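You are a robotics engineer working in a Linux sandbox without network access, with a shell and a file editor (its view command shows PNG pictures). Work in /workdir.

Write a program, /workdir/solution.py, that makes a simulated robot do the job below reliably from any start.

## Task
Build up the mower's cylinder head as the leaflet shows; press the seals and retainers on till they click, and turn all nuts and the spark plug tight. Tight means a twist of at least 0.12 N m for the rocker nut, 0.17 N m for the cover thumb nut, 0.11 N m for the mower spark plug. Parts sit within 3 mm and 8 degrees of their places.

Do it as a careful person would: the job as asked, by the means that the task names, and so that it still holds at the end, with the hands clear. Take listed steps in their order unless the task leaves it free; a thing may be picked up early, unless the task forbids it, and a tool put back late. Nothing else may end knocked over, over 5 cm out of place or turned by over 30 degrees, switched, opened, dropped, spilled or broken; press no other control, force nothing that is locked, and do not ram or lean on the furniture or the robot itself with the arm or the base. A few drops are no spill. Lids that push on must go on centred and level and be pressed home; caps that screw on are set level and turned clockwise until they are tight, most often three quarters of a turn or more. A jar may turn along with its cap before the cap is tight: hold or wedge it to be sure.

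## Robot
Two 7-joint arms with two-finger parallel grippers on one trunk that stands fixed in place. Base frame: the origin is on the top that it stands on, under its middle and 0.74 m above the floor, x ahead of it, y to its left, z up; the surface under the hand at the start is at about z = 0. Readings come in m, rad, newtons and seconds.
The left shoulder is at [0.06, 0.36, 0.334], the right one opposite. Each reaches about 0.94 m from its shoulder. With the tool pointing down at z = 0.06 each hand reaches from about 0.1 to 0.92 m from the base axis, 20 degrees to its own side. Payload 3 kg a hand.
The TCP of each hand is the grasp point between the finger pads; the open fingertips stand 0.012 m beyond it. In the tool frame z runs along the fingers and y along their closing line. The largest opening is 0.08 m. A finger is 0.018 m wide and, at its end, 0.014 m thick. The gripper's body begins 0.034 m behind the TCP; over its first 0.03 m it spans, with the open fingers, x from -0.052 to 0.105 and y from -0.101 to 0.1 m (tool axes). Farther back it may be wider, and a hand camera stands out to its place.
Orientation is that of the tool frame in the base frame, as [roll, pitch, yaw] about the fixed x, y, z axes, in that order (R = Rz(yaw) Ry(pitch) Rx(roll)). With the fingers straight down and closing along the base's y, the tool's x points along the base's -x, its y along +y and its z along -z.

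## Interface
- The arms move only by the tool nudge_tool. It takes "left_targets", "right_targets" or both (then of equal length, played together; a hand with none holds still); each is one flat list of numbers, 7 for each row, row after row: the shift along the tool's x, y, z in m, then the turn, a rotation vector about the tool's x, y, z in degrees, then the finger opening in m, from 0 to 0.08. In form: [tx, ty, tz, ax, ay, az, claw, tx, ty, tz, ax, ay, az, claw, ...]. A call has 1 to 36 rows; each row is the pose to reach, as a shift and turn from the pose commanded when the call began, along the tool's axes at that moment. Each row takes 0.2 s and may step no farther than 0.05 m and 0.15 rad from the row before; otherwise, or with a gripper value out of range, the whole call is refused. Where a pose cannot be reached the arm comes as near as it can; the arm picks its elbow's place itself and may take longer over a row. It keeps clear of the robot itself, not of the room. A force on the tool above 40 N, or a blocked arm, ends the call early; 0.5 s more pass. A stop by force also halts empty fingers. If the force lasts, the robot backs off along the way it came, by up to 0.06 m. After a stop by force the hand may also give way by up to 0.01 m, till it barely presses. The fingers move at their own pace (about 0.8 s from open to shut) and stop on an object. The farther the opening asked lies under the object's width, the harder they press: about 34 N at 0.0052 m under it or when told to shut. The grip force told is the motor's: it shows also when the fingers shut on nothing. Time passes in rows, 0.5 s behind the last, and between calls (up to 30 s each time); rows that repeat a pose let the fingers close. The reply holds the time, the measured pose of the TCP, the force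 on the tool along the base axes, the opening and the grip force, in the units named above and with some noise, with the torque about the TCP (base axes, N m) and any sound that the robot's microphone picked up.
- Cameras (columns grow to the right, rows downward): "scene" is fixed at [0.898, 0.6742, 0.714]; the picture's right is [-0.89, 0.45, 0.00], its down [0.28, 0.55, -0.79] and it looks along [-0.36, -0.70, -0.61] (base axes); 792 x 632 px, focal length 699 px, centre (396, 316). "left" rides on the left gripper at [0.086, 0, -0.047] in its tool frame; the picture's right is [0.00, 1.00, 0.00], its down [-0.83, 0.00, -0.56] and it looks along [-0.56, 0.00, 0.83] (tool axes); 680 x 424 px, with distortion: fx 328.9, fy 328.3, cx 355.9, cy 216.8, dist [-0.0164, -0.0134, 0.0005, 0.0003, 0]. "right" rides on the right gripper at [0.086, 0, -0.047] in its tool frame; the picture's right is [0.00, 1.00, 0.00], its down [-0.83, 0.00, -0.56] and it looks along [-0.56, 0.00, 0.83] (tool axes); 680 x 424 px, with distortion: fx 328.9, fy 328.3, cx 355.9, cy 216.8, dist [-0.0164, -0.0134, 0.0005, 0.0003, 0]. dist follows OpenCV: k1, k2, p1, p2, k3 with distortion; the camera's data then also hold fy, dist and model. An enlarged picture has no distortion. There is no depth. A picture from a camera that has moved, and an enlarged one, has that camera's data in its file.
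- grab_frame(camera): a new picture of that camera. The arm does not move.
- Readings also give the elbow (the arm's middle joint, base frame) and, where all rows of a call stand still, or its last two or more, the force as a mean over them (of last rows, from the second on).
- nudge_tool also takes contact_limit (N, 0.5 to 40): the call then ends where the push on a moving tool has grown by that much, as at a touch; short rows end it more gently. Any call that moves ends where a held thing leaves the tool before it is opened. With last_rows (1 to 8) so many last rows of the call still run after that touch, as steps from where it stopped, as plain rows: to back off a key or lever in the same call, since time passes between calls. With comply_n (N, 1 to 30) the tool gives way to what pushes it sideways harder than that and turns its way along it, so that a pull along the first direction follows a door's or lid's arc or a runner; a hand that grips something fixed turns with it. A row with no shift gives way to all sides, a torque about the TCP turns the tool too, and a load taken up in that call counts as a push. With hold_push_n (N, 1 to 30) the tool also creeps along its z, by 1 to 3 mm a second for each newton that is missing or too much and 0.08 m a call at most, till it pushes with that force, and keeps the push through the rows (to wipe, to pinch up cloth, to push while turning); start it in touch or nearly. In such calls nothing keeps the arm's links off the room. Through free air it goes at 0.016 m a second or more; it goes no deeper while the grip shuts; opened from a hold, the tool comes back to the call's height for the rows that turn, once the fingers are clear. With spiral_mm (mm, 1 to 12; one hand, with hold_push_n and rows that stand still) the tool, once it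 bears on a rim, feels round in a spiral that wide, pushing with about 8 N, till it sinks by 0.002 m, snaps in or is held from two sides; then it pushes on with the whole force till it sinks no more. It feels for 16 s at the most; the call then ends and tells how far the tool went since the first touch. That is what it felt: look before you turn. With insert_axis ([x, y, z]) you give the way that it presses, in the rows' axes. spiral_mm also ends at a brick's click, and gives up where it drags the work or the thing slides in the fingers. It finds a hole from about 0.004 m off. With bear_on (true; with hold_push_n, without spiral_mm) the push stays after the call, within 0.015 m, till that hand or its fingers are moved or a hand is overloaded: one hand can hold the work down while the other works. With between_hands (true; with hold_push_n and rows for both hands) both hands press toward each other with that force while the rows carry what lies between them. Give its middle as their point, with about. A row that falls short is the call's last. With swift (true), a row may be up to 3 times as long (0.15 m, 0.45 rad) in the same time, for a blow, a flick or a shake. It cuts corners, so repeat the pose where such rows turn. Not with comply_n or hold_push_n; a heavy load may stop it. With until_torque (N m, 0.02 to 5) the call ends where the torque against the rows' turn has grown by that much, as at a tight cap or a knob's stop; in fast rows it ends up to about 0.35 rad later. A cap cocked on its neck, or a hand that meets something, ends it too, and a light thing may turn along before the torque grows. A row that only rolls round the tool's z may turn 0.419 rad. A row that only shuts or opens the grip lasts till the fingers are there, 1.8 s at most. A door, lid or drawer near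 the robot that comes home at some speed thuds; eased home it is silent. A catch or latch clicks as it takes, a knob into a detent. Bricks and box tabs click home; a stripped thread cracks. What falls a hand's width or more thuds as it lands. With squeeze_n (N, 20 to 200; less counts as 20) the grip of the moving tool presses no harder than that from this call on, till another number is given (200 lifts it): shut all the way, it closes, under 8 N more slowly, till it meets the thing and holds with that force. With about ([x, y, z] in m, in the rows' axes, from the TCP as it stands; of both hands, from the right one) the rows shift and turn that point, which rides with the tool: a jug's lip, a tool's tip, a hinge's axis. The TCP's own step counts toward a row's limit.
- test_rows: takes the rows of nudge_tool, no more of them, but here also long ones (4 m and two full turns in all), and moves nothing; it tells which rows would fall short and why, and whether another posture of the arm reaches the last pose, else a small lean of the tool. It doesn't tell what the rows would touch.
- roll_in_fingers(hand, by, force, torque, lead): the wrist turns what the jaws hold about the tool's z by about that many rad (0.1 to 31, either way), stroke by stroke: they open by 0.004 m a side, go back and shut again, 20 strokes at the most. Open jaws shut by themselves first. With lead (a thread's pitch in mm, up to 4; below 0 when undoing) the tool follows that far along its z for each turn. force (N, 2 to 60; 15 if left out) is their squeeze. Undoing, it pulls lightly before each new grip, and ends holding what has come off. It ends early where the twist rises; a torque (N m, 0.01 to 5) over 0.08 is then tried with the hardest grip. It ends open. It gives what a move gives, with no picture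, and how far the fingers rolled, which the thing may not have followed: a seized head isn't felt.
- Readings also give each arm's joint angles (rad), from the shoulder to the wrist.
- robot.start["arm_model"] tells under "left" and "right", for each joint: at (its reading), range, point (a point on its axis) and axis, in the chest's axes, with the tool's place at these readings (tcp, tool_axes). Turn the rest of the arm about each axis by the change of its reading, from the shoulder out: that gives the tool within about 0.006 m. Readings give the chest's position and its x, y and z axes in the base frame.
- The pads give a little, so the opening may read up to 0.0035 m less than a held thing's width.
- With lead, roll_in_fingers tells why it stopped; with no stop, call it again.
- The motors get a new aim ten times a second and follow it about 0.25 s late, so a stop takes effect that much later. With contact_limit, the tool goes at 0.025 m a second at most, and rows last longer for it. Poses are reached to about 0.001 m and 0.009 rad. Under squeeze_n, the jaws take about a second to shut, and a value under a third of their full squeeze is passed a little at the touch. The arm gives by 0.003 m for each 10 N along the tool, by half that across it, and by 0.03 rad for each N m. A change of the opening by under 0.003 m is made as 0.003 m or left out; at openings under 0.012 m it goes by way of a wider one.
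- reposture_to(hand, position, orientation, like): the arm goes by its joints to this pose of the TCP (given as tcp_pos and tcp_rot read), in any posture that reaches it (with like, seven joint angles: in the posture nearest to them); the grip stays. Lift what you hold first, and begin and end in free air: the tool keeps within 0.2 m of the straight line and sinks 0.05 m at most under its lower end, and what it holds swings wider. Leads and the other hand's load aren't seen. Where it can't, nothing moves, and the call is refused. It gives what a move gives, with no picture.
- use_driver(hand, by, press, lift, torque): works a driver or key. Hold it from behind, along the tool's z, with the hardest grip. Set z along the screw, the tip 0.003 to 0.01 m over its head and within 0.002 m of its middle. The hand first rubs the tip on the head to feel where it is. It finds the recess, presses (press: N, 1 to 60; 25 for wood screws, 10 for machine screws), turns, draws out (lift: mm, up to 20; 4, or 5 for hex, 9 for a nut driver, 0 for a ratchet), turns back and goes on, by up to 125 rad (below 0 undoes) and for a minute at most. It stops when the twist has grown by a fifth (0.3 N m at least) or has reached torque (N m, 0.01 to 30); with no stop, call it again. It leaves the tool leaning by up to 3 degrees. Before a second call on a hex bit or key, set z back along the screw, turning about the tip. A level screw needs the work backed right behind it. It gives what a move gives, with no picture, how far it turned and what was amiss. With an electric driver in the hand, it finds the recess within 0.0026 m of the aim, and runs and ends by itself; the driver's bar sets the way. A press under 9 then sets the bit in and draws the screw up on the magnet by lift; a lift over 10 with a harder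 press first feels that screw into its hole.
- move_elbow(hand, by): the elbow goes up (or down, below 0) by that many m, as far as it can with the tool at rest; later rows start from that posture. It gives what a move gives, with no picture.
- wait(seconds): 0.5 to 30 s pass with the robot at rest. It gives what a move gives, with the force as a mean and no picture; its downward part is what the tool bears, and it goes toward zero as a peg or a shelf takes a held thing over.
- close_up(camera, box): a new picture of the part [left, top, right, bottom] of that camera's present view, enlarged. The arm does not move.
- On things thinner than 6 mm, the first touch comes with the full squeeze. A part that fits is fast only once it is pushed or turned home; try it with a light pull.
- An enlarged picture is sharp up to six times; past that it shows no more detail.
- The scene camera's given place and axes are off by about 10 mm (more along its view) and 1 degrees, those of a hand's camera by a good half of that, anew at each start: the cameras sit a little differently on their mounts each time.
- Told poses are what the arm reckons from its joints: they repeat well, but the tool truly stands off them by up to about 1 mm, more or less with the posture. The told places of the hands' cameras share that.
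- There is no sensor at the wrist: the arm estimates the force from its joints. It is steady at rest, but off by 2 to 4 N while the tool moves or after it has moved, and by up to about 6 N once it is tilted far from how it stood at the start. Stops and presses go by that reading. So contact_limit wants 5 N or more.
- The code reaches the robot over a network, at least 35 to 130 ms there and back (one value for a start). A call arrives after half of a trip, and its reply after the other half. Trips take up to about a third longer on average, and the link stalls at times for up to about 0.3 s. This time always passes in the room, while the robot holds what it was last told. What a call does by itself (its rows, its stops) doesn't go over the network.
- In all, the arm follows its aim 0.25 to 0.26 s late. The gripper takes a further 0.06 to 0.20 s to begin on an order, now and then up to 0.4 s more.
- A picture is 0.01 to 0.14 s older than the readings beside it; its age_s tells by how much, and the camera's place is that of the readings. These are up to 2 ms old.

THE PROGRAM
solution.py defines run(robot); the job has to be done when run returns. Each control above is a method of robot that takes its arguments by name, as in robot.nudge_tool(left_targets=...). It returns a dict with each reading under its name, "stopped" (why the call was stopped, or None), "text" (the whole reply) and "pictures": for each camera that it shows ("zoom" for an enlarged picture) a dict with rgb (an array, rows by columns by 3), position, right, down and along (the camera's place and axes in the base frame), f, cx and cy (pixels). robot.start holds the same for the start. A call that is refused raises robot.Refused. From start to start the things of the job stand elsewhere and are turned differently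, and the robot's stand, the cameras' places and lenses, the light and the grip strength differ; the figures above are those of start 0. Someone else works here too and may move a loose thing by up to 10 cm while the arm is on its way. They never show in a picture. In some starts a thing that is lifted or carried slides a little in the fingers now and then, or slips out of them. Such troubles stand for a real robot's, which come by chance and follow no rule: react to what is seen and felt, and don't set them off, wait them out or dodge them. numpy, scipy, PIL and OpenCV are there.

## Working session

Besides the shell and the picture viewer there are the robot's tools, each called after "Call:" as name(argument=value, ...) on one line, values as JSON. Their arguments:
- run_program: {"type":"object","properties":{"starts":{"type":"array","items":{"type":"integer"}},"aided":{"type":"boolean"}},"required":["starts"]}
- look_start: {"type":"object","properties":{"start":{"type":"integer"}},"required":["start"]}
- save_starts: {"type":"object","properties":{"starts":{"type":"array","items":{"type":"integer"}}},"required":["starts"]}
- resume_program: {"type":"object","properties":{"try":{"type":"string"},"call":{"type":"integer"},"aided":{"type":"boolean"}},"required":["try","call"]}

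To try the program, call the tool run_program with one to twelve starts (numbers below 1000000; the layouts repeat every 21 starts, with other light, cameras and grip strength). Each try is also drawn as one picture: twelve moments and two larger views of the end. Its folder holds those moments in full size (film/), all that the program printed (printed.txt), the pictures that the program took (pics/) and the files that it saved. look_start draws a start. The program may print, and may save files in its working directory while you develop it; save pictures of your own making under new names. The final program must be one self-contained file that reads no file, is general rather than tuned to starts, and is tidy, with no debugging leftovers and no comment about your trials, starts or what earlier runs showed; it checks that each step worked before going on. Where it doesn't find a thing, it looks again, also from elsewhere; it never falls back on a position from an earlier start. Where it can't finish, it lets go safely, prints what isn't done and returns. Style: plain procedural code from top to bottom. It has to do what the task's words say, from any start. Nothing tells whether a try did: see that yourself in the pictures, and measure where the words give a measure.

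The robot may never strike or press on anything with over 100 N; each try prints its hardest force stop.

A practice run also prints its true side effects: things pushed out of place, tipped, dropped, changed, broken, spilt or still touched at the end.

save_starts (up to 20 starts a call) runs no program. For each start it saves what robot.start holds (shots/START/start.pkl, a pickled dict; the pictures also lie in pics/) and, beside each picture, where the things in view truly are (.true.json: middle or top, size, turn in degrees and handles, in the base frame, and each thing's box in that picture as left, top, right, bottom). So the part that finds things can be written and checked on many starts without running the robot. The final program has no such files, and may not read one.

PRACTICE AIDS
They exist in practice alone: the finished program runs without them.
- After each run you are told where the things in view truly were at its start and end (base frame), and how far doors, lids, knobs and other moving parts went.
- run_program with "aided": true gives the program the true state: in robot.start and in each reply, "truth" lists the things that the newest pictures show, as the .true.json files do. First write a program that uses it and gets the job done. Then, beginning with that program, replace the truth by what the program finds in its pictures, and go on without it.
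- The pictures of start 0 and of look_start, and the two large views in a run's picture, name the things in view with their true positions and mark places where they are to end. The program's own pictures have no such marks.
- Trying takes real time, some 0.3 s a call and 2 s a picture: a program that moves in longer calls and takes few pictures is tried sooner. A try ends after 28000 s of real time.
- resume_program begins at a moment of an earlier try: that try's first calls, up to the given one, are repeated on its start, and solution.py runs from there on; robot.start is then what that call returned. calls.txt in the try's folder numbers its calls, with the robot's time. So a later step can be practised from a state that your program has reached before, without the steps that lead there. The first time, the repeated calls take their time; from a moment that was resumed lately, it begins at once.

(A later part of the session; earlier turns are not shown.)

```bash
cd /workdir && ls && wc -l src/* && cat build.sh && cat src/a_geometry.py src/b_motion.py
```

```text
E27.pkl
F23.pkl
F24.pkl
L34.pkl
R12.pkl
__pycache__
brief.py
build.py
build.sh
cal.pkl
cal0.py
cal1.py
cal2.py
calls.py
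chat.py
crop.py
cstat.py
dev.py
devrun.py
dims.py
e1.py
ed.py
exp1.py
exp2.py
exp3.py
exp4.py
exprun.py
final.py
geo.py
harness.py
kin.py
m1.txt
m2.txt
mock.py
mont.py
picm.py
picr.py
pics
pr.sh
prog.py
r1.txt
r2.txt
raw.py
replay.py
runs
shots
showfit.py
showlog.py
slides.py
solution.py
src
src_v1
src_v2
src_v3
src_v4
start0
swiv.py
t1.py
t10.py
t11.py
t12.py
t13.py
t14.py
t15.py
t16.py
t17.py
t18.py
t19.py
t2.py
t20.py
t21.py
t21_1.txt
t21_2.txt
t21b.py
t22.py
t22b.py
t23.py
t24.py
t25.py
t26.py
t27.py
t28.py
t29.py
t3.py
t30.py
t31.py
t32.py
t33.py
t34.py
t35.py
t36.py
t4.py
t5.py
t6.py
t7.py
t8.py
t9.py
vis.py
yawtrack.py
  259 src/a_geometry.py
  187 src/b_motion.py
  232 src/c_vision.py
  288 src/d_survey.py
  159 src/e_fallen.py
  432 src/f_fetch.py
  329 src/g_fit.py
 1886 total
#!/bin/sh
cd /workdir; python3 build.py; cp devrun.py solution.py; python3 -m pyflakes final.py 2>/dev/null; python3 -c "import prog, final"
"""Builds up the mower's cylinder head as the leaflet shows.

Lengths are in mm and angles in degrees. A pose is a 4 x 4 matrix, in the base frame unless
named otherwise. Each thing is described once, as a stack of convex slabs; that gives its
outline for the cameras as well as the room that the gripper has to leave it.
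"""
from itertools import product

import cv2
import numpy as np
from numpy.linalg import inv, norm
from scipy.spatial.transform import Rotation

HANDS = ('left', 'right')
SIDE = {'left': 1, 'right': -1}
TIP = 12  # the fingertips stand this far beyond the TCP
DECK = 85  # height of the head's deck over the table

# What the program knows. Besides the latest readings of both arms it holds:
#   head, mount    the head's pose and the camera's place on the hand, as measured for each arm
#   things, fixed  what lies loose on the table, and what stays there; each with its kind and pose
#   fitted         the parts that are done
#   sockets, homes the rack's sockets that are filled, and the one that each kind was last taken from
#   load           the part in a hand
#   lost, fallen   a part to look for, and the kinds of which one may have toppled
#   offered        whether the part of this step may be on the head
#   clicked        whether a click was heard in this step
state = {}


class Trouble(Exception):
    """A step did not work."""


class Missing(Trouble):
    """A part is nowhere to be seen."""


SETBACKS = (Trouble, ValueError, LookupError, cv2.error)  # the latter come of pictures that make no sense


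# ---------------------------------------------------------------- poses and shapes

def pose(x=0, y=0, z=0, yaw=0, pitch=0, roll=0):
    frame = np.eye(4)
    frame[:3, :3] = Rotation.from_euler('xyz', [roll, pitch, yaw], degrees=True).as_matrix()
    frame[:3, 3] = x, y, z
    return frame


def tool(x=0, y=0, z=0, yaw=0, tilt=0, lean=0):
    """The tool pointing down. A positive tilt raises its camera, lean tips it along the jaws."""
    return pose(x, y, z, yaw, 180 + tilt, lean)


def small(step):
    """The pose of a shift and a rotation vector."""
    frame = np.eye(4)
    frame[:3, :3] = cv2.Rodrigues(np.radians(step[3:6]))[0]
    frame[:3, 3] = step[:3]
    return frame


def raised(frame, height):
    return pose(z=height) @ frame


def apply(frame, points):
    return np.asarray(points) @ frame[:3, :3].T + frame[:3, 3]


def place_of(frame):
    return frame[:3, 3]


def turn_of(frame):
    return Rotation.from_matrix(frame[:3, :3]).as_rotvec(degrees=True)


def yaw_of(frame):
    return np.degrees(np.arctan2(-frame[0, 1], frame[1, 1]))


def angle_between(one, other):
    """The angle between the z axes of two poses."""
    return np.degrees(np.arccos(np.clip(one[:3, 2] @ other[:3, 2], -1, 1)))


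def alike(one, other, shift, turn):
    return norm(place_of(one) - place_of(other)) < shift and norm(turn_of(inv(one) @ other)) < turn


def wrap(angle):
    return (angle + 180) % 360 - 180


def box(x0, x1, y0, y1):
    return [(x1, y0), (x1, y1), (x0, y1), (x0, y0)]


def contour(corners, radius):
    """Points and normals round the hull of discs at the corners, which run counter-clockwise."""
    corners = np.array(corners, float)
    along = np.roll(corners, -1, 0) - corners
    facing = np.arctan2(-along[:, 0], along[:, 1])
    points, angles = [], []
    for i, corner in enumerate(corners):
        sweep = (facing[i] - facing[i - 1]) % (2 * np.pi) or 2 * np.pi
        count = int(np.ceil(sweep / (0.131 if radius > 2 else 0.8)))
        length = int(np.ceil(norm(along[i]) / (4 if norm(along[i]) > 15 else 2)))
        angles += list(facing[i - 1] + sweep * (np.arange(count) + 0.5) / count)
        angles += [facing[i]] * length
        points += [corner] * count + [corner + along[i] * (k + 0.5) / length for k in range(length)]
    normals = np.stack([np.cos(angles), np.sin(angles)], 1)
    return np.array(points) + radius * normals, normals


def slab(corners, radius, bottom, top, edges='outline', bevel=0.0, flat=False):
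    """An upright convex prism; a flat one has a plain top on which things may come to lie.

    Of its edges the cameras use 'outline', 'top', 'sides', 'none', or 'under': only once it has toppled.
    """
    points, normals = contour(corners, radius)
    straight = (norm(normals - np.roll(normals, 1, 0), axis=1) < 1e-9)
    walls = np.unique(np.vstack([normals[straight], normals[::2]]).round(6), axis=0)
    planes = [(*wall, 0, -(np.array(corners) @ wall).max() - radius) for wall in walls]
    return dict(points=points, normals=normals, bottom=bottom, top=top, edges=edges, bevel=bevel, flat=flat,
                planes=np.array(planes + [(0, 0, 1, -top), (0, 0, -1, bottom)]))


def hole(corners, radius, top, far_radius=None, far_top=None):
    """A hole, which shows its upper rim on the near side and maybe a lower one on the far side."""
    points, normals = contour(corners, radius)
    return dict(points=points, normals=normals, top=top, edges='hole',
                far_points=points + normals * ((far_radius or radius) - radius),
                far_top=top if far_top is None else far_top)


def pit(corners, radius):
    """A hole in the underside."""
    return dict(hole(corners, radius, 0), edges='pit')


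def solids(shape):
    return [piece for piece in shape if 'planes' in piece]


AXIS = [(0, 0)]
HEXAGON = [(48, -46), (48, 46), (0, 80), (-48, 46), (-48, -46), (0, -80)]
ROCKER = [(-36, -3), (-30, -5.2), (0, -10), (25, -7.3), (29, -5.3), (31.3, -2), (31.3, 2), (29, 5.3),
          (25, 7.3), (0, 10), (-30, 5.2), (-36, 3)]
SPANNER_FLATS = [(11.9 * np.cos(angle), 11.9 * np.sin(angle)) for angle in np.radians(range(0, 360, 60))]
BOTH = (1, -1)

SHAPES = {
    'seal': [slab(AXIS, 7.2, 6.9, 12, bevel=0.3), slab(AXIS, 7.5, 0, 6.9, 'sides'), hole(AXIS, 3.2, 12),
             pit(AXIS, 6.2)],
    'spring': [slab(AXIS, 12.2, 2.5, 30, bevel=2.5), hole(AXIS, 9, 28)],
    'retainer': [slab(AXIS, 12.46, 3.8, 10.5, bevel=1), slab(AXIS, 8.4, 0, 3.8, 'under'),
                 hole(AXIS, 4.74, 10.5, 3.22, 9), pit(AXIS, 3.3)],
    'plate': [slab(box(-13.8, 13.8, -29.8, 29.8), 8.1, 0, 2.7),
              slab(box(-14.5, 14.5, -2, 2), 0.8, 2.7, 18.5, 'top')]
    + [hole([(-12, 26 * s)], 6.1, 2.7, far_top=0.5) for s in BOTH]
    + [hole([(12, 26 * s)], 4.55, 2.7, far_top=0.5) for s in BOTH]
    + [pit([(u, 26 * s)], radius) for u, radius in ((-12, 6.1), (12, 4.55)) for s in BOTH],
    'pushrod': [slab(AXIS, 3.08, 0, 94, bevel=1.6)],
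    'rocker': [slab(ROCKER, 1, 5.9, 15.5), slab([(24, 0)], 7.2, 0, 5.9, 'under'), slab([(24, 0)], 4, 15.5, 19, 'none'),
               slab(box(-34.4, -25.6, -5.3, 5.3), 0.1, 0, 5.9, 'under'), hole(AXIS, 3.35, 15.5), pit([(24, 0)], 3.8)],
    'rocker nut': [slab(AXIS, 8.6, 3.5, 15, 'top'), slab(AXIS, 6.8, 0, 3.5, 'under'), hole(AXIS, 3.2, 15),
                   pit(AXIS, 3.2)],
    'gasket': [slab(HEXAGON, 12, 0, 4), hole(box(-47.8, 47.8, -45.8, 45.8), 0.1, 4, far_top=0)]
    + [hole([(0, 80 * s)], 3.65, 4) for s in BOTH],
    'cover': [slab(HEXAGON, 12, 0, 4), slab(box(-36.6, 36.6, -35.1, 35.1), 10.9, 4, 75, 'top', 3.5),
              slab(box(-42, 42, -40, 40), 11, 4, 30, 'none'), slab(AXIS, 11, 75, 91, 'none'),
              slab(AXIS, 12.6, 91, 97, 'top', 0.6)] + [hole([(0, 80 * s)], 3.7, 4) for s in BOTH],
    'thumb nut': [slab(AXIS, 11.3, 21, 32, bevel=1.5), slab(AXIS, 7.95, 0, 21), pit(AXIS, 3.2)],
    'plug': [slab(SPANNER_FLATS, 0.1, 19.9, 30.1, 'top')] + [slab(AXIS, *step) for step in (
        (7, 0, 11.4, 'sides'), (10, 11.4, 19.9), (6.9, 30.8, 38), (5.9, 38, 48, 'sides'), (5.65, 48, 58, 'sides'),
        (4, 58, 61.3, 'top'), (2.95, 61.3, 68.3, 'top'), (2.1, 68.3, 69, 'top'))],
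    'rack': [slab(box(-23, 23, -70, 70), 1, 0, 40, 'top', flat=True)],
    'board': [slab(box(-66, 66, -62, 62), 0.1, 0, 5, 'none', flat=True)]
    + [slab(box(-66, 66, 52.5 * s - 4, 52.5 * s + 4), 0.1, 5, 16, 'none') for s in BOTH],
    'leaflet': [slab(box(-297, 0, -209, 209), 0.1, -130, 0, 'top')],
    'head': [slab(HEXAGON, 12, -10, 0, 'top', flat=True), slab(box(-46, 46, -48, 48), 12, -DECK, -10, 'none'),
             slab([(94, 0), (55, 6), (55, -6)], 17, -DECK, -24.6, 'none'), hole([(94, 0)], 7.7, -24.6),
             slab(box(-57, 106, -92, 92), 8, -DECK, -76, 'none', flat=True)]
    + [slab([(u, 86 * s)], 10, -76, -68, 'none') for u in (-51, 100) for s in BOTH]
    + [piece for s in BOTH for piece in (
        slab([(-30, 26 * s)], 5.4, 3, 12, 'sides'), slab([(-30, 26 * s)], 3, 12, 44, 'sides'),
        slab([(0, 26 * s)], 5, 0, 44, 'sides'), slab([(0, 26 * s)], 3, 44, 61, 'none'),
        slab([(0, 80 * s)], 3, 0, 17, 'none'), hole([(24, 26 * s)], 3.7, 0))],
}


def fingers(opening):
    """Both fingers, in the tool frame."""
    steps = ((9, 15, -6, TIP), (10.5, 21, -20, -6), (10.5, 26, -34, -20))
    return [slab(box(-width, width, *sorted((s * opening / 2, s * (opening / 2 + thick)))), 0.1, z0, z1)
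            for s in BOTH for width, thick, z0, z1 in steps]


def skin(shape, spacing=4):
    """Points all over the walls and the upper faces of a shape's slabs."""
    found = []
    for piece in solids(shape):
        low, high = piece['points'].min(0), piece['points'].max(0)
        grid = np.mgrid[low[0]:high[0]:spacing, low[1]:high[1]:spacing].reshape(2, -1).T
        walls = piece['planes'][:-2]
        found.append(at_height(grid[(grid @ walls[:, :2].T + walls[:, 3]).max(1) < 0], piece['top']))
        count = int(np.ceil((piece['top'] - piece['bottom']) / 8)) + 1
        found += [at_height(piece['points'], z) for z in np.linspace(piece['bottom'], piece['top'], count)]
    return np.vstack(found)


def at_height(points, height):
    return np.column_stack([points, np.broadcast_to(height, len(points))])


PALM = skin([slab(box(-12, 12, -92, 92), 9, -110, -34), slab(box(-52, -20, -21, 21), 0.1, -80, -45),
             slab(box(68, 105, -22, 22), 0.1, -95, -44), slab(AXIS, 52, -210, -110)])
WRIST = skin([slab(AXIS, 52, -55, 135)], 12)  # along the sixth joint's axis
SKINS = {kind: skin(shape, 2 if np.abs(shape[0]['points']).max() < 40 else 4) for kind, shape in SHAPES.items()}


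def hidden(points, eye, shape, frame):
    """Which of the points a shape hides from the eye."""
    back = inv(frame)
    points, eye = apply(back, points), apply(back, eye)
    covered = np.zeros(len(points), bool)
    for piece in solids(shape):
        planes = piece['planes']
        here = points @ planes[:, :3].T + planes[:, 3] + 0.4
        there = planes[:, :3] @ eye + planes[:, 3] + 0.4
        crossing = here / np.where(np.abs(here - there) < 1e-9, 1e-9, here - there)
        enter = np.where(here > 0, np.where(there < here, crossing, 2), 0).max(1)
        leave = np.where((there > 0) & (there > here), crossing, 1).min(1)
        covered |= (enter < leave) & (enter < 1)
    return covered


def clearance(points, things):
    """How far the points stay from the things, with all that lies under an upright one counted in."""
    least = 30.0
    low, high = points.min(0) - 30, points.max(0) + 30
    for thing in things:
        frame = thing['pose']
        for piece in solids(SHAPES[thing['kind']]):
            rims = apply(frame, np.vstack([at_height(piece['points'], piece[z]) for z in ('top', 'bottom')]))
            near, far = rims.min(0), rims.max(0)
            if (far < low).any() or (near > high).any():
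                continue
            close = points[(points < far + least).all(1) & (points[:, :2] > near[:2] - least).all(1)]
            if len(close):
                planes = piece['planes'][:-1] if frame[2, 2] > 0.9 else piece['planes']
                gaps = apply(inv(frame), close) @ planes[:, :3].T + planes[:, 3]
                least = max(0.0, min(least, gaps.max(1).min()))
    return least




# ---------------------------------------------------------------- moving the arms

def act(name, **arguments):
    """Calls the robot and keeps its readings."""
    try:
        reply = getattr(state['robot'], name)(**arguments)
    except state['robot'].Refused as refusal:
        raise Trouble('%s was refused: %s' % (name, refusal))
    state.update({key: value for key, value in reply.items() if key.startswith(HANDS)})
    state['clicked'] |= 'snap' in str(reply.get('heard'))
    if reply.get('heard') or reply.get('stopped') and 'contact_limit' not in arguments: note('  !', name, reply.get('heard'), reply.get('stopped'))  #dev
    return reply


def tcp(hand):
    return pose(*np.multiply(state[hand + '_tcp_pos'], 1000), *np.degrees(state[hand + '_tcp_rot'])[::-1])


def width(hand):
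    return state[hand + '_gripper_width'] * 1000


def shoulder(hand):
    return np.array([60, 360 * SIDE[hand], 334])


def bearing(hand, frame):
    x, y, _ = place_of(frame) - shoulder(hand)
    return np.degrees(np.arctan2(y, x))


def inward(hand, frame):
    """The direction across the tool, in its own axes, in which the arm leaves the wrist."""
    across = apply(inv(frame), shoulder(hand) + [0, 0, 100]) * [1, 1, 0]
    return across / norm(across)


def wrist_roll(hand, frame):
    """About how far the last joint stands from the middle of its range."""
    x, y, _ = inward(hand, frame)
    return wrap(np.degrees(np.arctan2(y, x)) + 45 * SIDE[hand])


def sixth_joint(hand, frame):
    return apply(frame, 88 * inward(hand, frame) - [0, 0, 210])


def wrist_points(hand, frame):
    """The bulge at the forearm's end. With a tilted tool it may hang lower, as the elbow happens to lie."""
    x, y, _ = inward(hand, frame)
    points = apply(frame @ pose(88 * x, 88 * y, -210, np.degrees(np.arctan2(y, x)), 0, -90), WRIST)
    return points - [0, 0, min(15, angle_between(frame, tool()) / 2)]


def stretch(hand, frame):
    """How far the arm has to reach from its shoulder."""
    return norm(sixth_joint(hand, frame) - shoulder(hand))


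def reachable(hand, frame):
    """Whether the wrist's range, the arm's length and the fold of its elbow allow a pose."""
    outward = (sixth_joint(hand, frame) - shoulder(hand))[:2]
    return (abs(wrist_roll(hand, frame)) < 140 and outward @ frame[:2, 2] < 0.7 * norm(outward)
            and stretch(hand, frame) < 697 and norm(outward) > 220)


def play_rows(hand, rows, **options):
    """Runs rows of shift, turn and opening, as nudge_tool takes them but in mm."""
    state['opening'][hand] = rows[-1][6]
    scaled = np.array(rows, float) * [0.001, 0.001, 0.001, 1, 1, 1, 0.001]
    return act('nudge_tool', **{hand + '_targets': scaled.ravel().tolist()}, **options)


def play(hand, poses, openings=None, **options):
    """Runs one row for each pose."""
    back = inv(tcp(hand))
    openings = np.broadcast_to(state['opening'][hand] if openings is None else openings, len(poses))
    return play_rows(hand, [[*place_of(back @ goal), *turn_of(back @ goal), opening]
                            for goal, opening in zip(poses, openings)], **options)


def jaws(hand, opening):
    return play_rows(hand, [[0, 0, 0, 0, 0, 0, opening]])


def line(hand, start, goal, step=45):
    """Poses from start to goal, turning about the vertical the way round that the wrist allows."""
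    spin = wrist_roll(hand, goal) - wrist_roll(hand, start) + wrap(bearing(hand, goal) - bearing(hand, start))
    spin += wrap(yaw_of(goal) - yaw_of(start) - spin)
    rest = turn_of(inv(pose(yaw=spin) @ start) @ goal)
    shift = place_of(goal) - place_of(start)
    count = int(max(1, np.ceil(norm(shift) / step), np.ceil((abs(spin) + norm(rest)) / 8)))
    poses = []
    for share in np.arange(1, count + 1) / count:
        poses.append(pose(yaw=spin * share) @ start @ small([0, 0, 0, *(rest * share)]))
        poses[-1][:3, 3] = place_of(start) + shift * share
    return poses


def follow(hand, poses, openings=None, **options):
    """Goes through any number of poses. Tells why it was stopped on the way, if it was."""
    openings = np.broadcast_to(state['opening'][hand] if openings is None else openings, len(poses))
    while poses:
        back = inv(tcp(hand))
        count = next((i for i, p in enumerate(poses) if i == 36 or i and norm(turn_of(back @ p)) > 165), len(poses))
        stopped = play(hand, poses[:count], openings[:count], **options)['stopped']
        if stopped:
            return stopped
        poses, openings = poses[count:], openings[count:]
    return None


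def move(hand, goal, step=45, **options):
    return follow(hand, line(hand, tcp(hand), goal, step), **options)


def feel(hand, goal, limit=6):
    """Moves slowly to a pose. Tells whether something was met on the way."""
    return move(hand, goal, max(5, norm(place_of(goal) - place_of(tcp(hand))) / 34), contact_limit=limit)


def settle(hand, goal, tolerance=0.7):
    for _ in range(2):
        if not alike(tcp(hand), goal, tolerance, 0.5):
            follow(hand, line(hand, tcp(hand), goal) + [goal])


def travel(hand, goal, opening=None, height=230):
    """Goes up, across in front of the leaflet and down to a pose. The jaws move once they are up."""
    start = tcp(hand)
    way = [raised(start, max(0, height - start[2, 3])), raised(goal, max(0, height - goal[2, 3]))]
    if norm(place_of(goal)[:2] - place_of(start)[:2]) > 100 and min(way[0][2, 3], way[1][2, 3]) < 320:
        way[1:1] = [pose(x=410 - end[0, 3]) @ end for end in way if end[0, 3] < 400]
    legs = [line(hand, begin, end) if not np.allclose(begin, end) else []
            for begin, end in zip([start] + way, way + [goal])]
    poses = sum(legs, []) + [goal]
    before = state['opening'][hand]
    openings = [before if opening is None or index < len(legs[0]) else opening for index in range(len(poses))]
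    stopped = follow(hand, poses, openings)
    if stopped:
        raise Trouble(stopped.split(';')[0])
    if not alike(tcp(hand), goal, 6, 4):
        raise Trouble('the %s arm did not get to its place' % hand)


def raise_elbow(hand):
    """Brings the elbow back up if it has swung out to the side."""
    side = np.cross(sixth_joint(hand, tcp(hand)) - shoulder(hand), [0, 0, 1])
    if abs((np.multiply(state[hand + '_elbow'], 1000) - shoulder(hand)) @ side) > 70 * norm(side):
        before = state[hand + '_elbow']  #dev
        act('move_elbow', hand=hand, by=0.2)
        note('elbow', before, state[hand + '_elbow'])  #dev


def wound_up(hand):
    """Whether the shoulder has turned nearly as far as it goes."""
    return abs(state[hand + '_joint angles'][0]) > 2.4


def park(hand):
    """Takes a hand up and out to its own side."""
    rest = tool(450, 430 * SIDE[hand], 340)
    if alike(tcp(hand), rest, 20, 10):
        return
    try:
        travel(hand, rest, height=260)
    except Trouble:
        if tcp(hand)[2, 3] < 250:
            raise
        act('reposture_to', hand=hand, position=(place_of(rest) / 1000).tolist(), orientation=[np.pi, 0, np.pi],
            like=state['robot'].start[hand + '_joint angles'])
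    raise_elbow(hand)


def other_hand(hand):
    return 'right' if hand == 'left' else 'left'


def hand_at(spot):
    return 'left' if spot[1] > -50 else 'right'


def use(hand):
    """Gives one hand the room by parking the other."""
    park(other_hand(hand))
```

```bash
cd /workdir && cat src/c_vision.py
```

```text
# ---------------------------------------------------------------- pictures and outlines

def camera_pose(shot):
    frame = np.eye(4)
    frame[:3, :3] = Rotation.from_matrix(np.array([shot['right'], shot['down'], shot['along']]).T).as_matrix()
    frame[:3, 3] = np.multiply(shot['position'], 1000)
    return frame


def eye_of(shot):
    return shot['tool'] @ state['mount'][shot['hand']]


def project(shot, points, eye=None):
    """The pixels at which a picture shows points."""
    seen = apply(inv(eye_of(shot) if eye is None else eye), points)
    x, y = seen[..., 0] / np.maximum(seen[..., 2], 1), seen[..., 1] / np.maximum(seen[..., 2], 1)
    k1, k2, p1, p2, k3 = shot.get('dist', np.zeros(5))
    r = np.minimum(x * x + y * y, 2)
    gain = 1 + r * (k1 + r * (k2 + r * k3))
    x, y = x * gain + 2 * p1 * x * y + p2 * (r + 2 * x * x), y * gain + p1 * (r + 2 * y * y) + 2 * p2 * x * y
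    return np.stack([shot['f'] * x + shot['cx'], shot.get('fy', shot['f']) * y + shot['cy']], -1) - 0.5


def picture(hand, points=None):
    """A picture from a hand's camera, enlarged so that the points fill it if there are any."""
    if points is None:
        shot = act('grab_frame', camera=hand)['pictures'][hand]
    else:
        lens = dict(state['lens'][hand], hand=hand, tool=tcp(hand))
        size = np.array(lens['rgb'].shape[1::-1], float)
        seen = np.clip(project(lens, points), 0, size)
        half = size / 2 * np.clip(((seen.max(0) - seen.min(0)) / size).max(), 1 / 6, 1)
        middle = np.clip((seen.max(0) + seen.min(0)) / 2, half, size - half)
        corners = np.clip([middle - half, middle + half], 0, size)
        shot = act('close_up', camera=hand, box=corners.ravel().tolist())['pictures']['zoom']
    shot = dict(shot, hand=hand, wide=points is None, opening=width(hand),
                tool=camera_pose(shot) @ inv(state['told mount'][hand]))
    shot['call'] = state['robot'].n  #dev
    shot['smooth'] = cv2.GaussianBlur(shot['rgb'].astype(np.float32), (0, 0), 1.0)
    return shot


def around(kind, frame, margin):
    """The corners of a box round a thing."""
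    pieces = solids(SHAPES[kind])
    points = np.vstack([piece['points'] for piece in pieces])
    low = [*points.min(0), min(piece['bottom'] for piece in pieces)]
    high = [*points.max(0), max(piece['top'] for piece in pieces)]
    ends = zip(np.subtract(low, margin), np.add(high, margin))
    return apply(frame, np.stack(np.meshgrid(*ends), -1).reshape(-1, 3))


def outline(shot, kind, frame, others=()):
    """The edges of a thing that a picture should show: points, directions and weights in its frame."""
    eye = place_of(eye_of(shot))
    local = apply(inv(frame), eye)
    found = []
    for piece in SHAPES[kind]:
        points, normals, edges = piece['points'], piece['normals'], piece['edges']
        facing = ((local[:2] - points) * normals).sum(1)
        near = facing > 0
        along = at_height(normals[:, ::-1] * [-1, 1], 0)
        length = norm(np.roll(points, 1, 0) - np.roll(points, -1, 0), axis=1) / 2
        above = local[2] > piece['top']
        if edges in ('hole', 'pit'):
            rim = np.where(near[:, None], at_height(points, piece['top']),
                           at_height(piece['far_points'], piece['far_top']))
            face_on = (local[2] - piece['top']) / norm(local) * (1 if edges == 'hole' else -1)
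            found.append((rim, along, 2 * length * (face_on > 0.15), at_height(points, piece['top'])))
            continue
        if frame[2, 2] < 0.3 and edges != 'none' and kind not in ('plate', 'plug'):
            edges = 'outline'
        top, bottom = piece['top'] - piece['bevel'], piece['bottom']
        if edges in ('outline', 'top'):
            shown = (near != above) | (above and edges == 'top' and not piece['bevel'])
            found.append((at_height(points, top), along, length * shown, at_height(points, piece['top'])))
        if edges == 'outline':
            rim = at_height(points, bottom)
            found.append((rim, along, length * (near != (local[2] < bottom)), rim))
        if edges in ('outline', 'sides') and top - bottom > 4:
            count = int((top - bottom) // 2)
            for i in np.flatnonzero(near != np.roll(near, 1)):
                graze = points[i if abs(facing[i]) < abs(facing[i - 1]) else i - 1]
                wall = at_height(np.tile(graze, (count, 1)), np.linspace(bottom + 1, top - 1, count))
                slant = norm(local[:2] - graze) / norm(local - wall[0])
                found.append((wall, np.tile([0, 0, 1], (count, 1)), np.full(count, 2 * slant), wall))
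    points, along, weights, tests = (np.concatenate(column) for column in zip(*found))
    keep = weights > 0
    points, along, weights, tests = points[keep], along[keep], weights[keep], apply(frame, tests[keep])
    pixels = project(shot, apply(frame, points))
    keep = (pixels > 4).all(1) & (pixels < np.array(shot['rgb'].shape[1::-1]) - 5).all(1)
    blockers = [(SHAPES[kind], frame), (fingers(shot['opening']), shot['tool'])]
    for shape, where in blockers + [(SHAPES[thing['kind']], thing['pose']) for thing in others]:
        keep[keep] = ~hidden(tests[keep], eye, shape, where)
    return points[keep], along[keep], weights[keep]


def drawn(shot, frame, points, along):
    """Where outline points lie in a picture, and the normals of the outline there."""
    pixels = project(shot, apply(frame, points))
    tangent = project(shot, apply(frame, points + 0.1 * along)) - pixels
    return pixels, tangent[:, ::-1] * [1, -1] / (norm(tangent, axis=1, keepdims=True) + 1e-9)


def edge_field(shot):
    """For each pixel the doubled direction of its edge, as a complex number no longer than one."""
    if 'field' not in shot:
        across, down = (cv2.Sobel(shot['smooth'], cv2.CV_32F, *axis) / 8 for axis in ((1, 0), (0, 1)))
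        slope = across + 1j * down
        power = (np.abs(slope) ** 2).sum(2)
        shot['grain'] = float(np.sqrt(np.median(power)))
        damping = np.sqrt(power) * 5 + (2 * shot['grain'] + 0.7) ** 2
        shot['field'] = ((slope ** 2).sum(2) / (power + damping)).astype(np.complex64)
    return shot['field']


def edge_scores(shot, pixels, normals, weights, span):
    """How well an outline lies on edges, for each shift in the picture up to span."""
    span = int(span)
    field = np.pad(edge_field(shot), span)
    score = np.zeros((2 * span + 1,) * 2, np.float32)
    wanted = (normals[:, 0] - 1j * normals[:, 1]) ** 2 * weights / (weights.sum() + 1e-9)
    for (u, v), direction in zip(pixels.round().astype(int), wanted.astype(np.complex64)):
        score += (field[v:v + 2 * span + 1, u:u + 2 * span + 1] * direction).real
    return cv2.GaussianBlur(score, (0, 0), 0.8)


def peak(scores):
    """The best shift in a table of scores, and its score."""
    v, u = np.unravel_index(scores.argmax(), scores.shape)
    return np.array([u, v]) - len(scores) // 2, scores[v, u]


def nearest_edges(shot, pixels, normals, reach):
    """The distance along each normal to the edge that suits best, and how far that can be trusted."""
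    edge_field(shot)
    steps = np.arange(-reach - 2, reach + 2.01, 0.5)
    profile = 0
    for aside in (-1.5, 0, 1.5):
        spots = ((pixels + aside * normals[:, ::-1] * [-1, 1])[:, None] + steps[:, None] * normals[:, None])
        profile = profile + cv2.remap(shot['smooth'], spots.astype(np.float32), None, cv2.INTER_LINEAR,
                                      borderMode=cv2.BORDER_REPLICATE) / 3
    slope, steps = norm(profile[:, 4:] - profile[:, :-4], axis=2) / 2, steps[2:-2]
    crest = np.pad((slope[:, 1:-1] >= slope[:, :-2]) & (slope[:, 1:-1] > slope[:, 2:]), ((0, 0), (1, 1)))
    best = np.clip((slope * crest * np.exp(-0.5 * (steps / reach) ** 2)).argmax(1), 1, len(steps) - 2)
    rows = np.arange(len(best))
    before, top, after = (slope[rows, best + k] for k in (-1, 0, 1))
    offsets = steps[best] + 0.25 * np.clip((before - after) / np.minimum(before - 2 * top + after, -1e-6), -1, 1)
    return offsets, np.clip(top / (shot['grain'] + 0.5) - 1, 0, 1) * crest[rows, best]


def pixel_scale(shot, frame):
    """Pixels for each mm at a pose."""
    return shot['f'] / max(apply(inv(eye_of(shot)), place_of(frame))[2], 30)


def shifted(shot, frame, shift):
    """A pose moved on the level by as much as a shift in a picture."""
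    pixels = project(shot, place_of(frame) + np.eye(3) * [1, 1, 0])
    return pose(*np.linalg.solve((pixels[:2] - pixels[2]).T, shift)) @ frame


def middle_of(kind, frame):
    """Level axes through the middle of a thing, with x along its own."""
    return pose(*around(kind, frame, 0).mean(0), np.degrees(np.arctan2(frame[1, 0], frame[0, 0])))


def fit(shots, kind, guess, spread, search=0, pivot=None, others=(), mount_spread=(0,) * 6):
    """Lays a thing's outline on the edges in the pictures. Gives its pose and the share that is matched.

    spread is the doubt about the guess along and about the axes of pivot, search the distance
    within which the outline is first looked for. With mount_spread the camera is fitted as well.
    """
    hand = shots[0]['hand']
    pivot = guess if pivot is None else pivot
    body, mount = inv(pivot) @ guess, state['mount'][hand]
    spread = np.array([*spread, *mount_spread], float)
    free = np.flatnonzero(spread)
    change = np.zeros(12)
    frame, match = guess, 0.0
    for round_number, reach in enumerate((8, 6, 4, 3, 2.5, 2.5)):
        slopes, misses, trusts, matched, total = [], [], [], 0, 0
        for shot in shots:
            points, along, weights = outline(shot, kind, frame, others)
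            if len(points) < 6:
                continue
            pixels, normals = drawn(shot, frame, points, along)
            shift = np.zeros(2)
            if search and round_number == 0:
                span = min(search * pixel_scale(shot, frame), 110) + 2
                shift = peak(edge_scores(shot, pixels, normals, weights, span))[0]
            offsets, trust = nearest_edges(shot, pixels + shift, normals, reach)
            columns = []
            for index in free:
                probe = change + 0.01 * (np.arange(12) == index)
                eye = shot['tool'] @ mount @ small(probe[6:])
                moved = project(shot, apply(pivot @ small(probe) @ body, points), eye)
                columns.append(((moved - pixels) * normals).sum(1) / 0.01 * spread[index])
            slopes.append(np.stack(columns, 1))
            misses.append(offsets + normals @ shift)
            trusts.append(trust * weights * 30 / weights.sum())
            aligned = (edge_field(shot)[tuple(pixels.round().astype(int)[:, ::-1].T)]
                       * (normals[:, 0] - 1j * normals[:, 1]) ** 2).real > 0.08
            matched += (weights * aligned * (trust > 0) * (np.abs(offsets) < 2)).sum()
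            total += weights.sum()
        if not slopes:
            return guess, 0.0
        slopes, misses, trusts = np.vstack(slopes), np.concatenate(misses), np.concatenate(trusts)
        step = np.zeros(len(free))
        widest = max(reach / 2, np.abs(misses).mean())
        for softness in np.geomspace(widest, max(0.7, reach / 6), 8):
            weighted = slopes.T * trusts / (1 + ((misses - slopes @ step) / softness) ** 2)
            pull = weighted @ misses - change[free] / spread[free]
            step = np.linalg.solve(weighted @ slopes + np.eye(len(free)), pull)
        change[free] += step * spread[free]
        frame, match = pivot @ small(change) @ body, matched / total
        state['mount'][hand] = mount @ small(change[6:])
    return frame, match


def best_yaw(shot, kind, frame, turns, search):
    """The pose among some turns about the vertical whose outline lies best on edges."""
    scores = []
    for turn in turns:
        turned = pose(*place_of(frame), turn) @ pose(*-place_of(frame)) @ frame
        points, along, weights = outline(shot, kind, turned)
        score = edge_scores(shot, *drawn(shot, turned, points, along), weights, search * pixel_scale(shot, frame)).max()
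        scores.append((score, turn, turned))
    return max(scores, key=lambda entry: entry[:2])[2]
```

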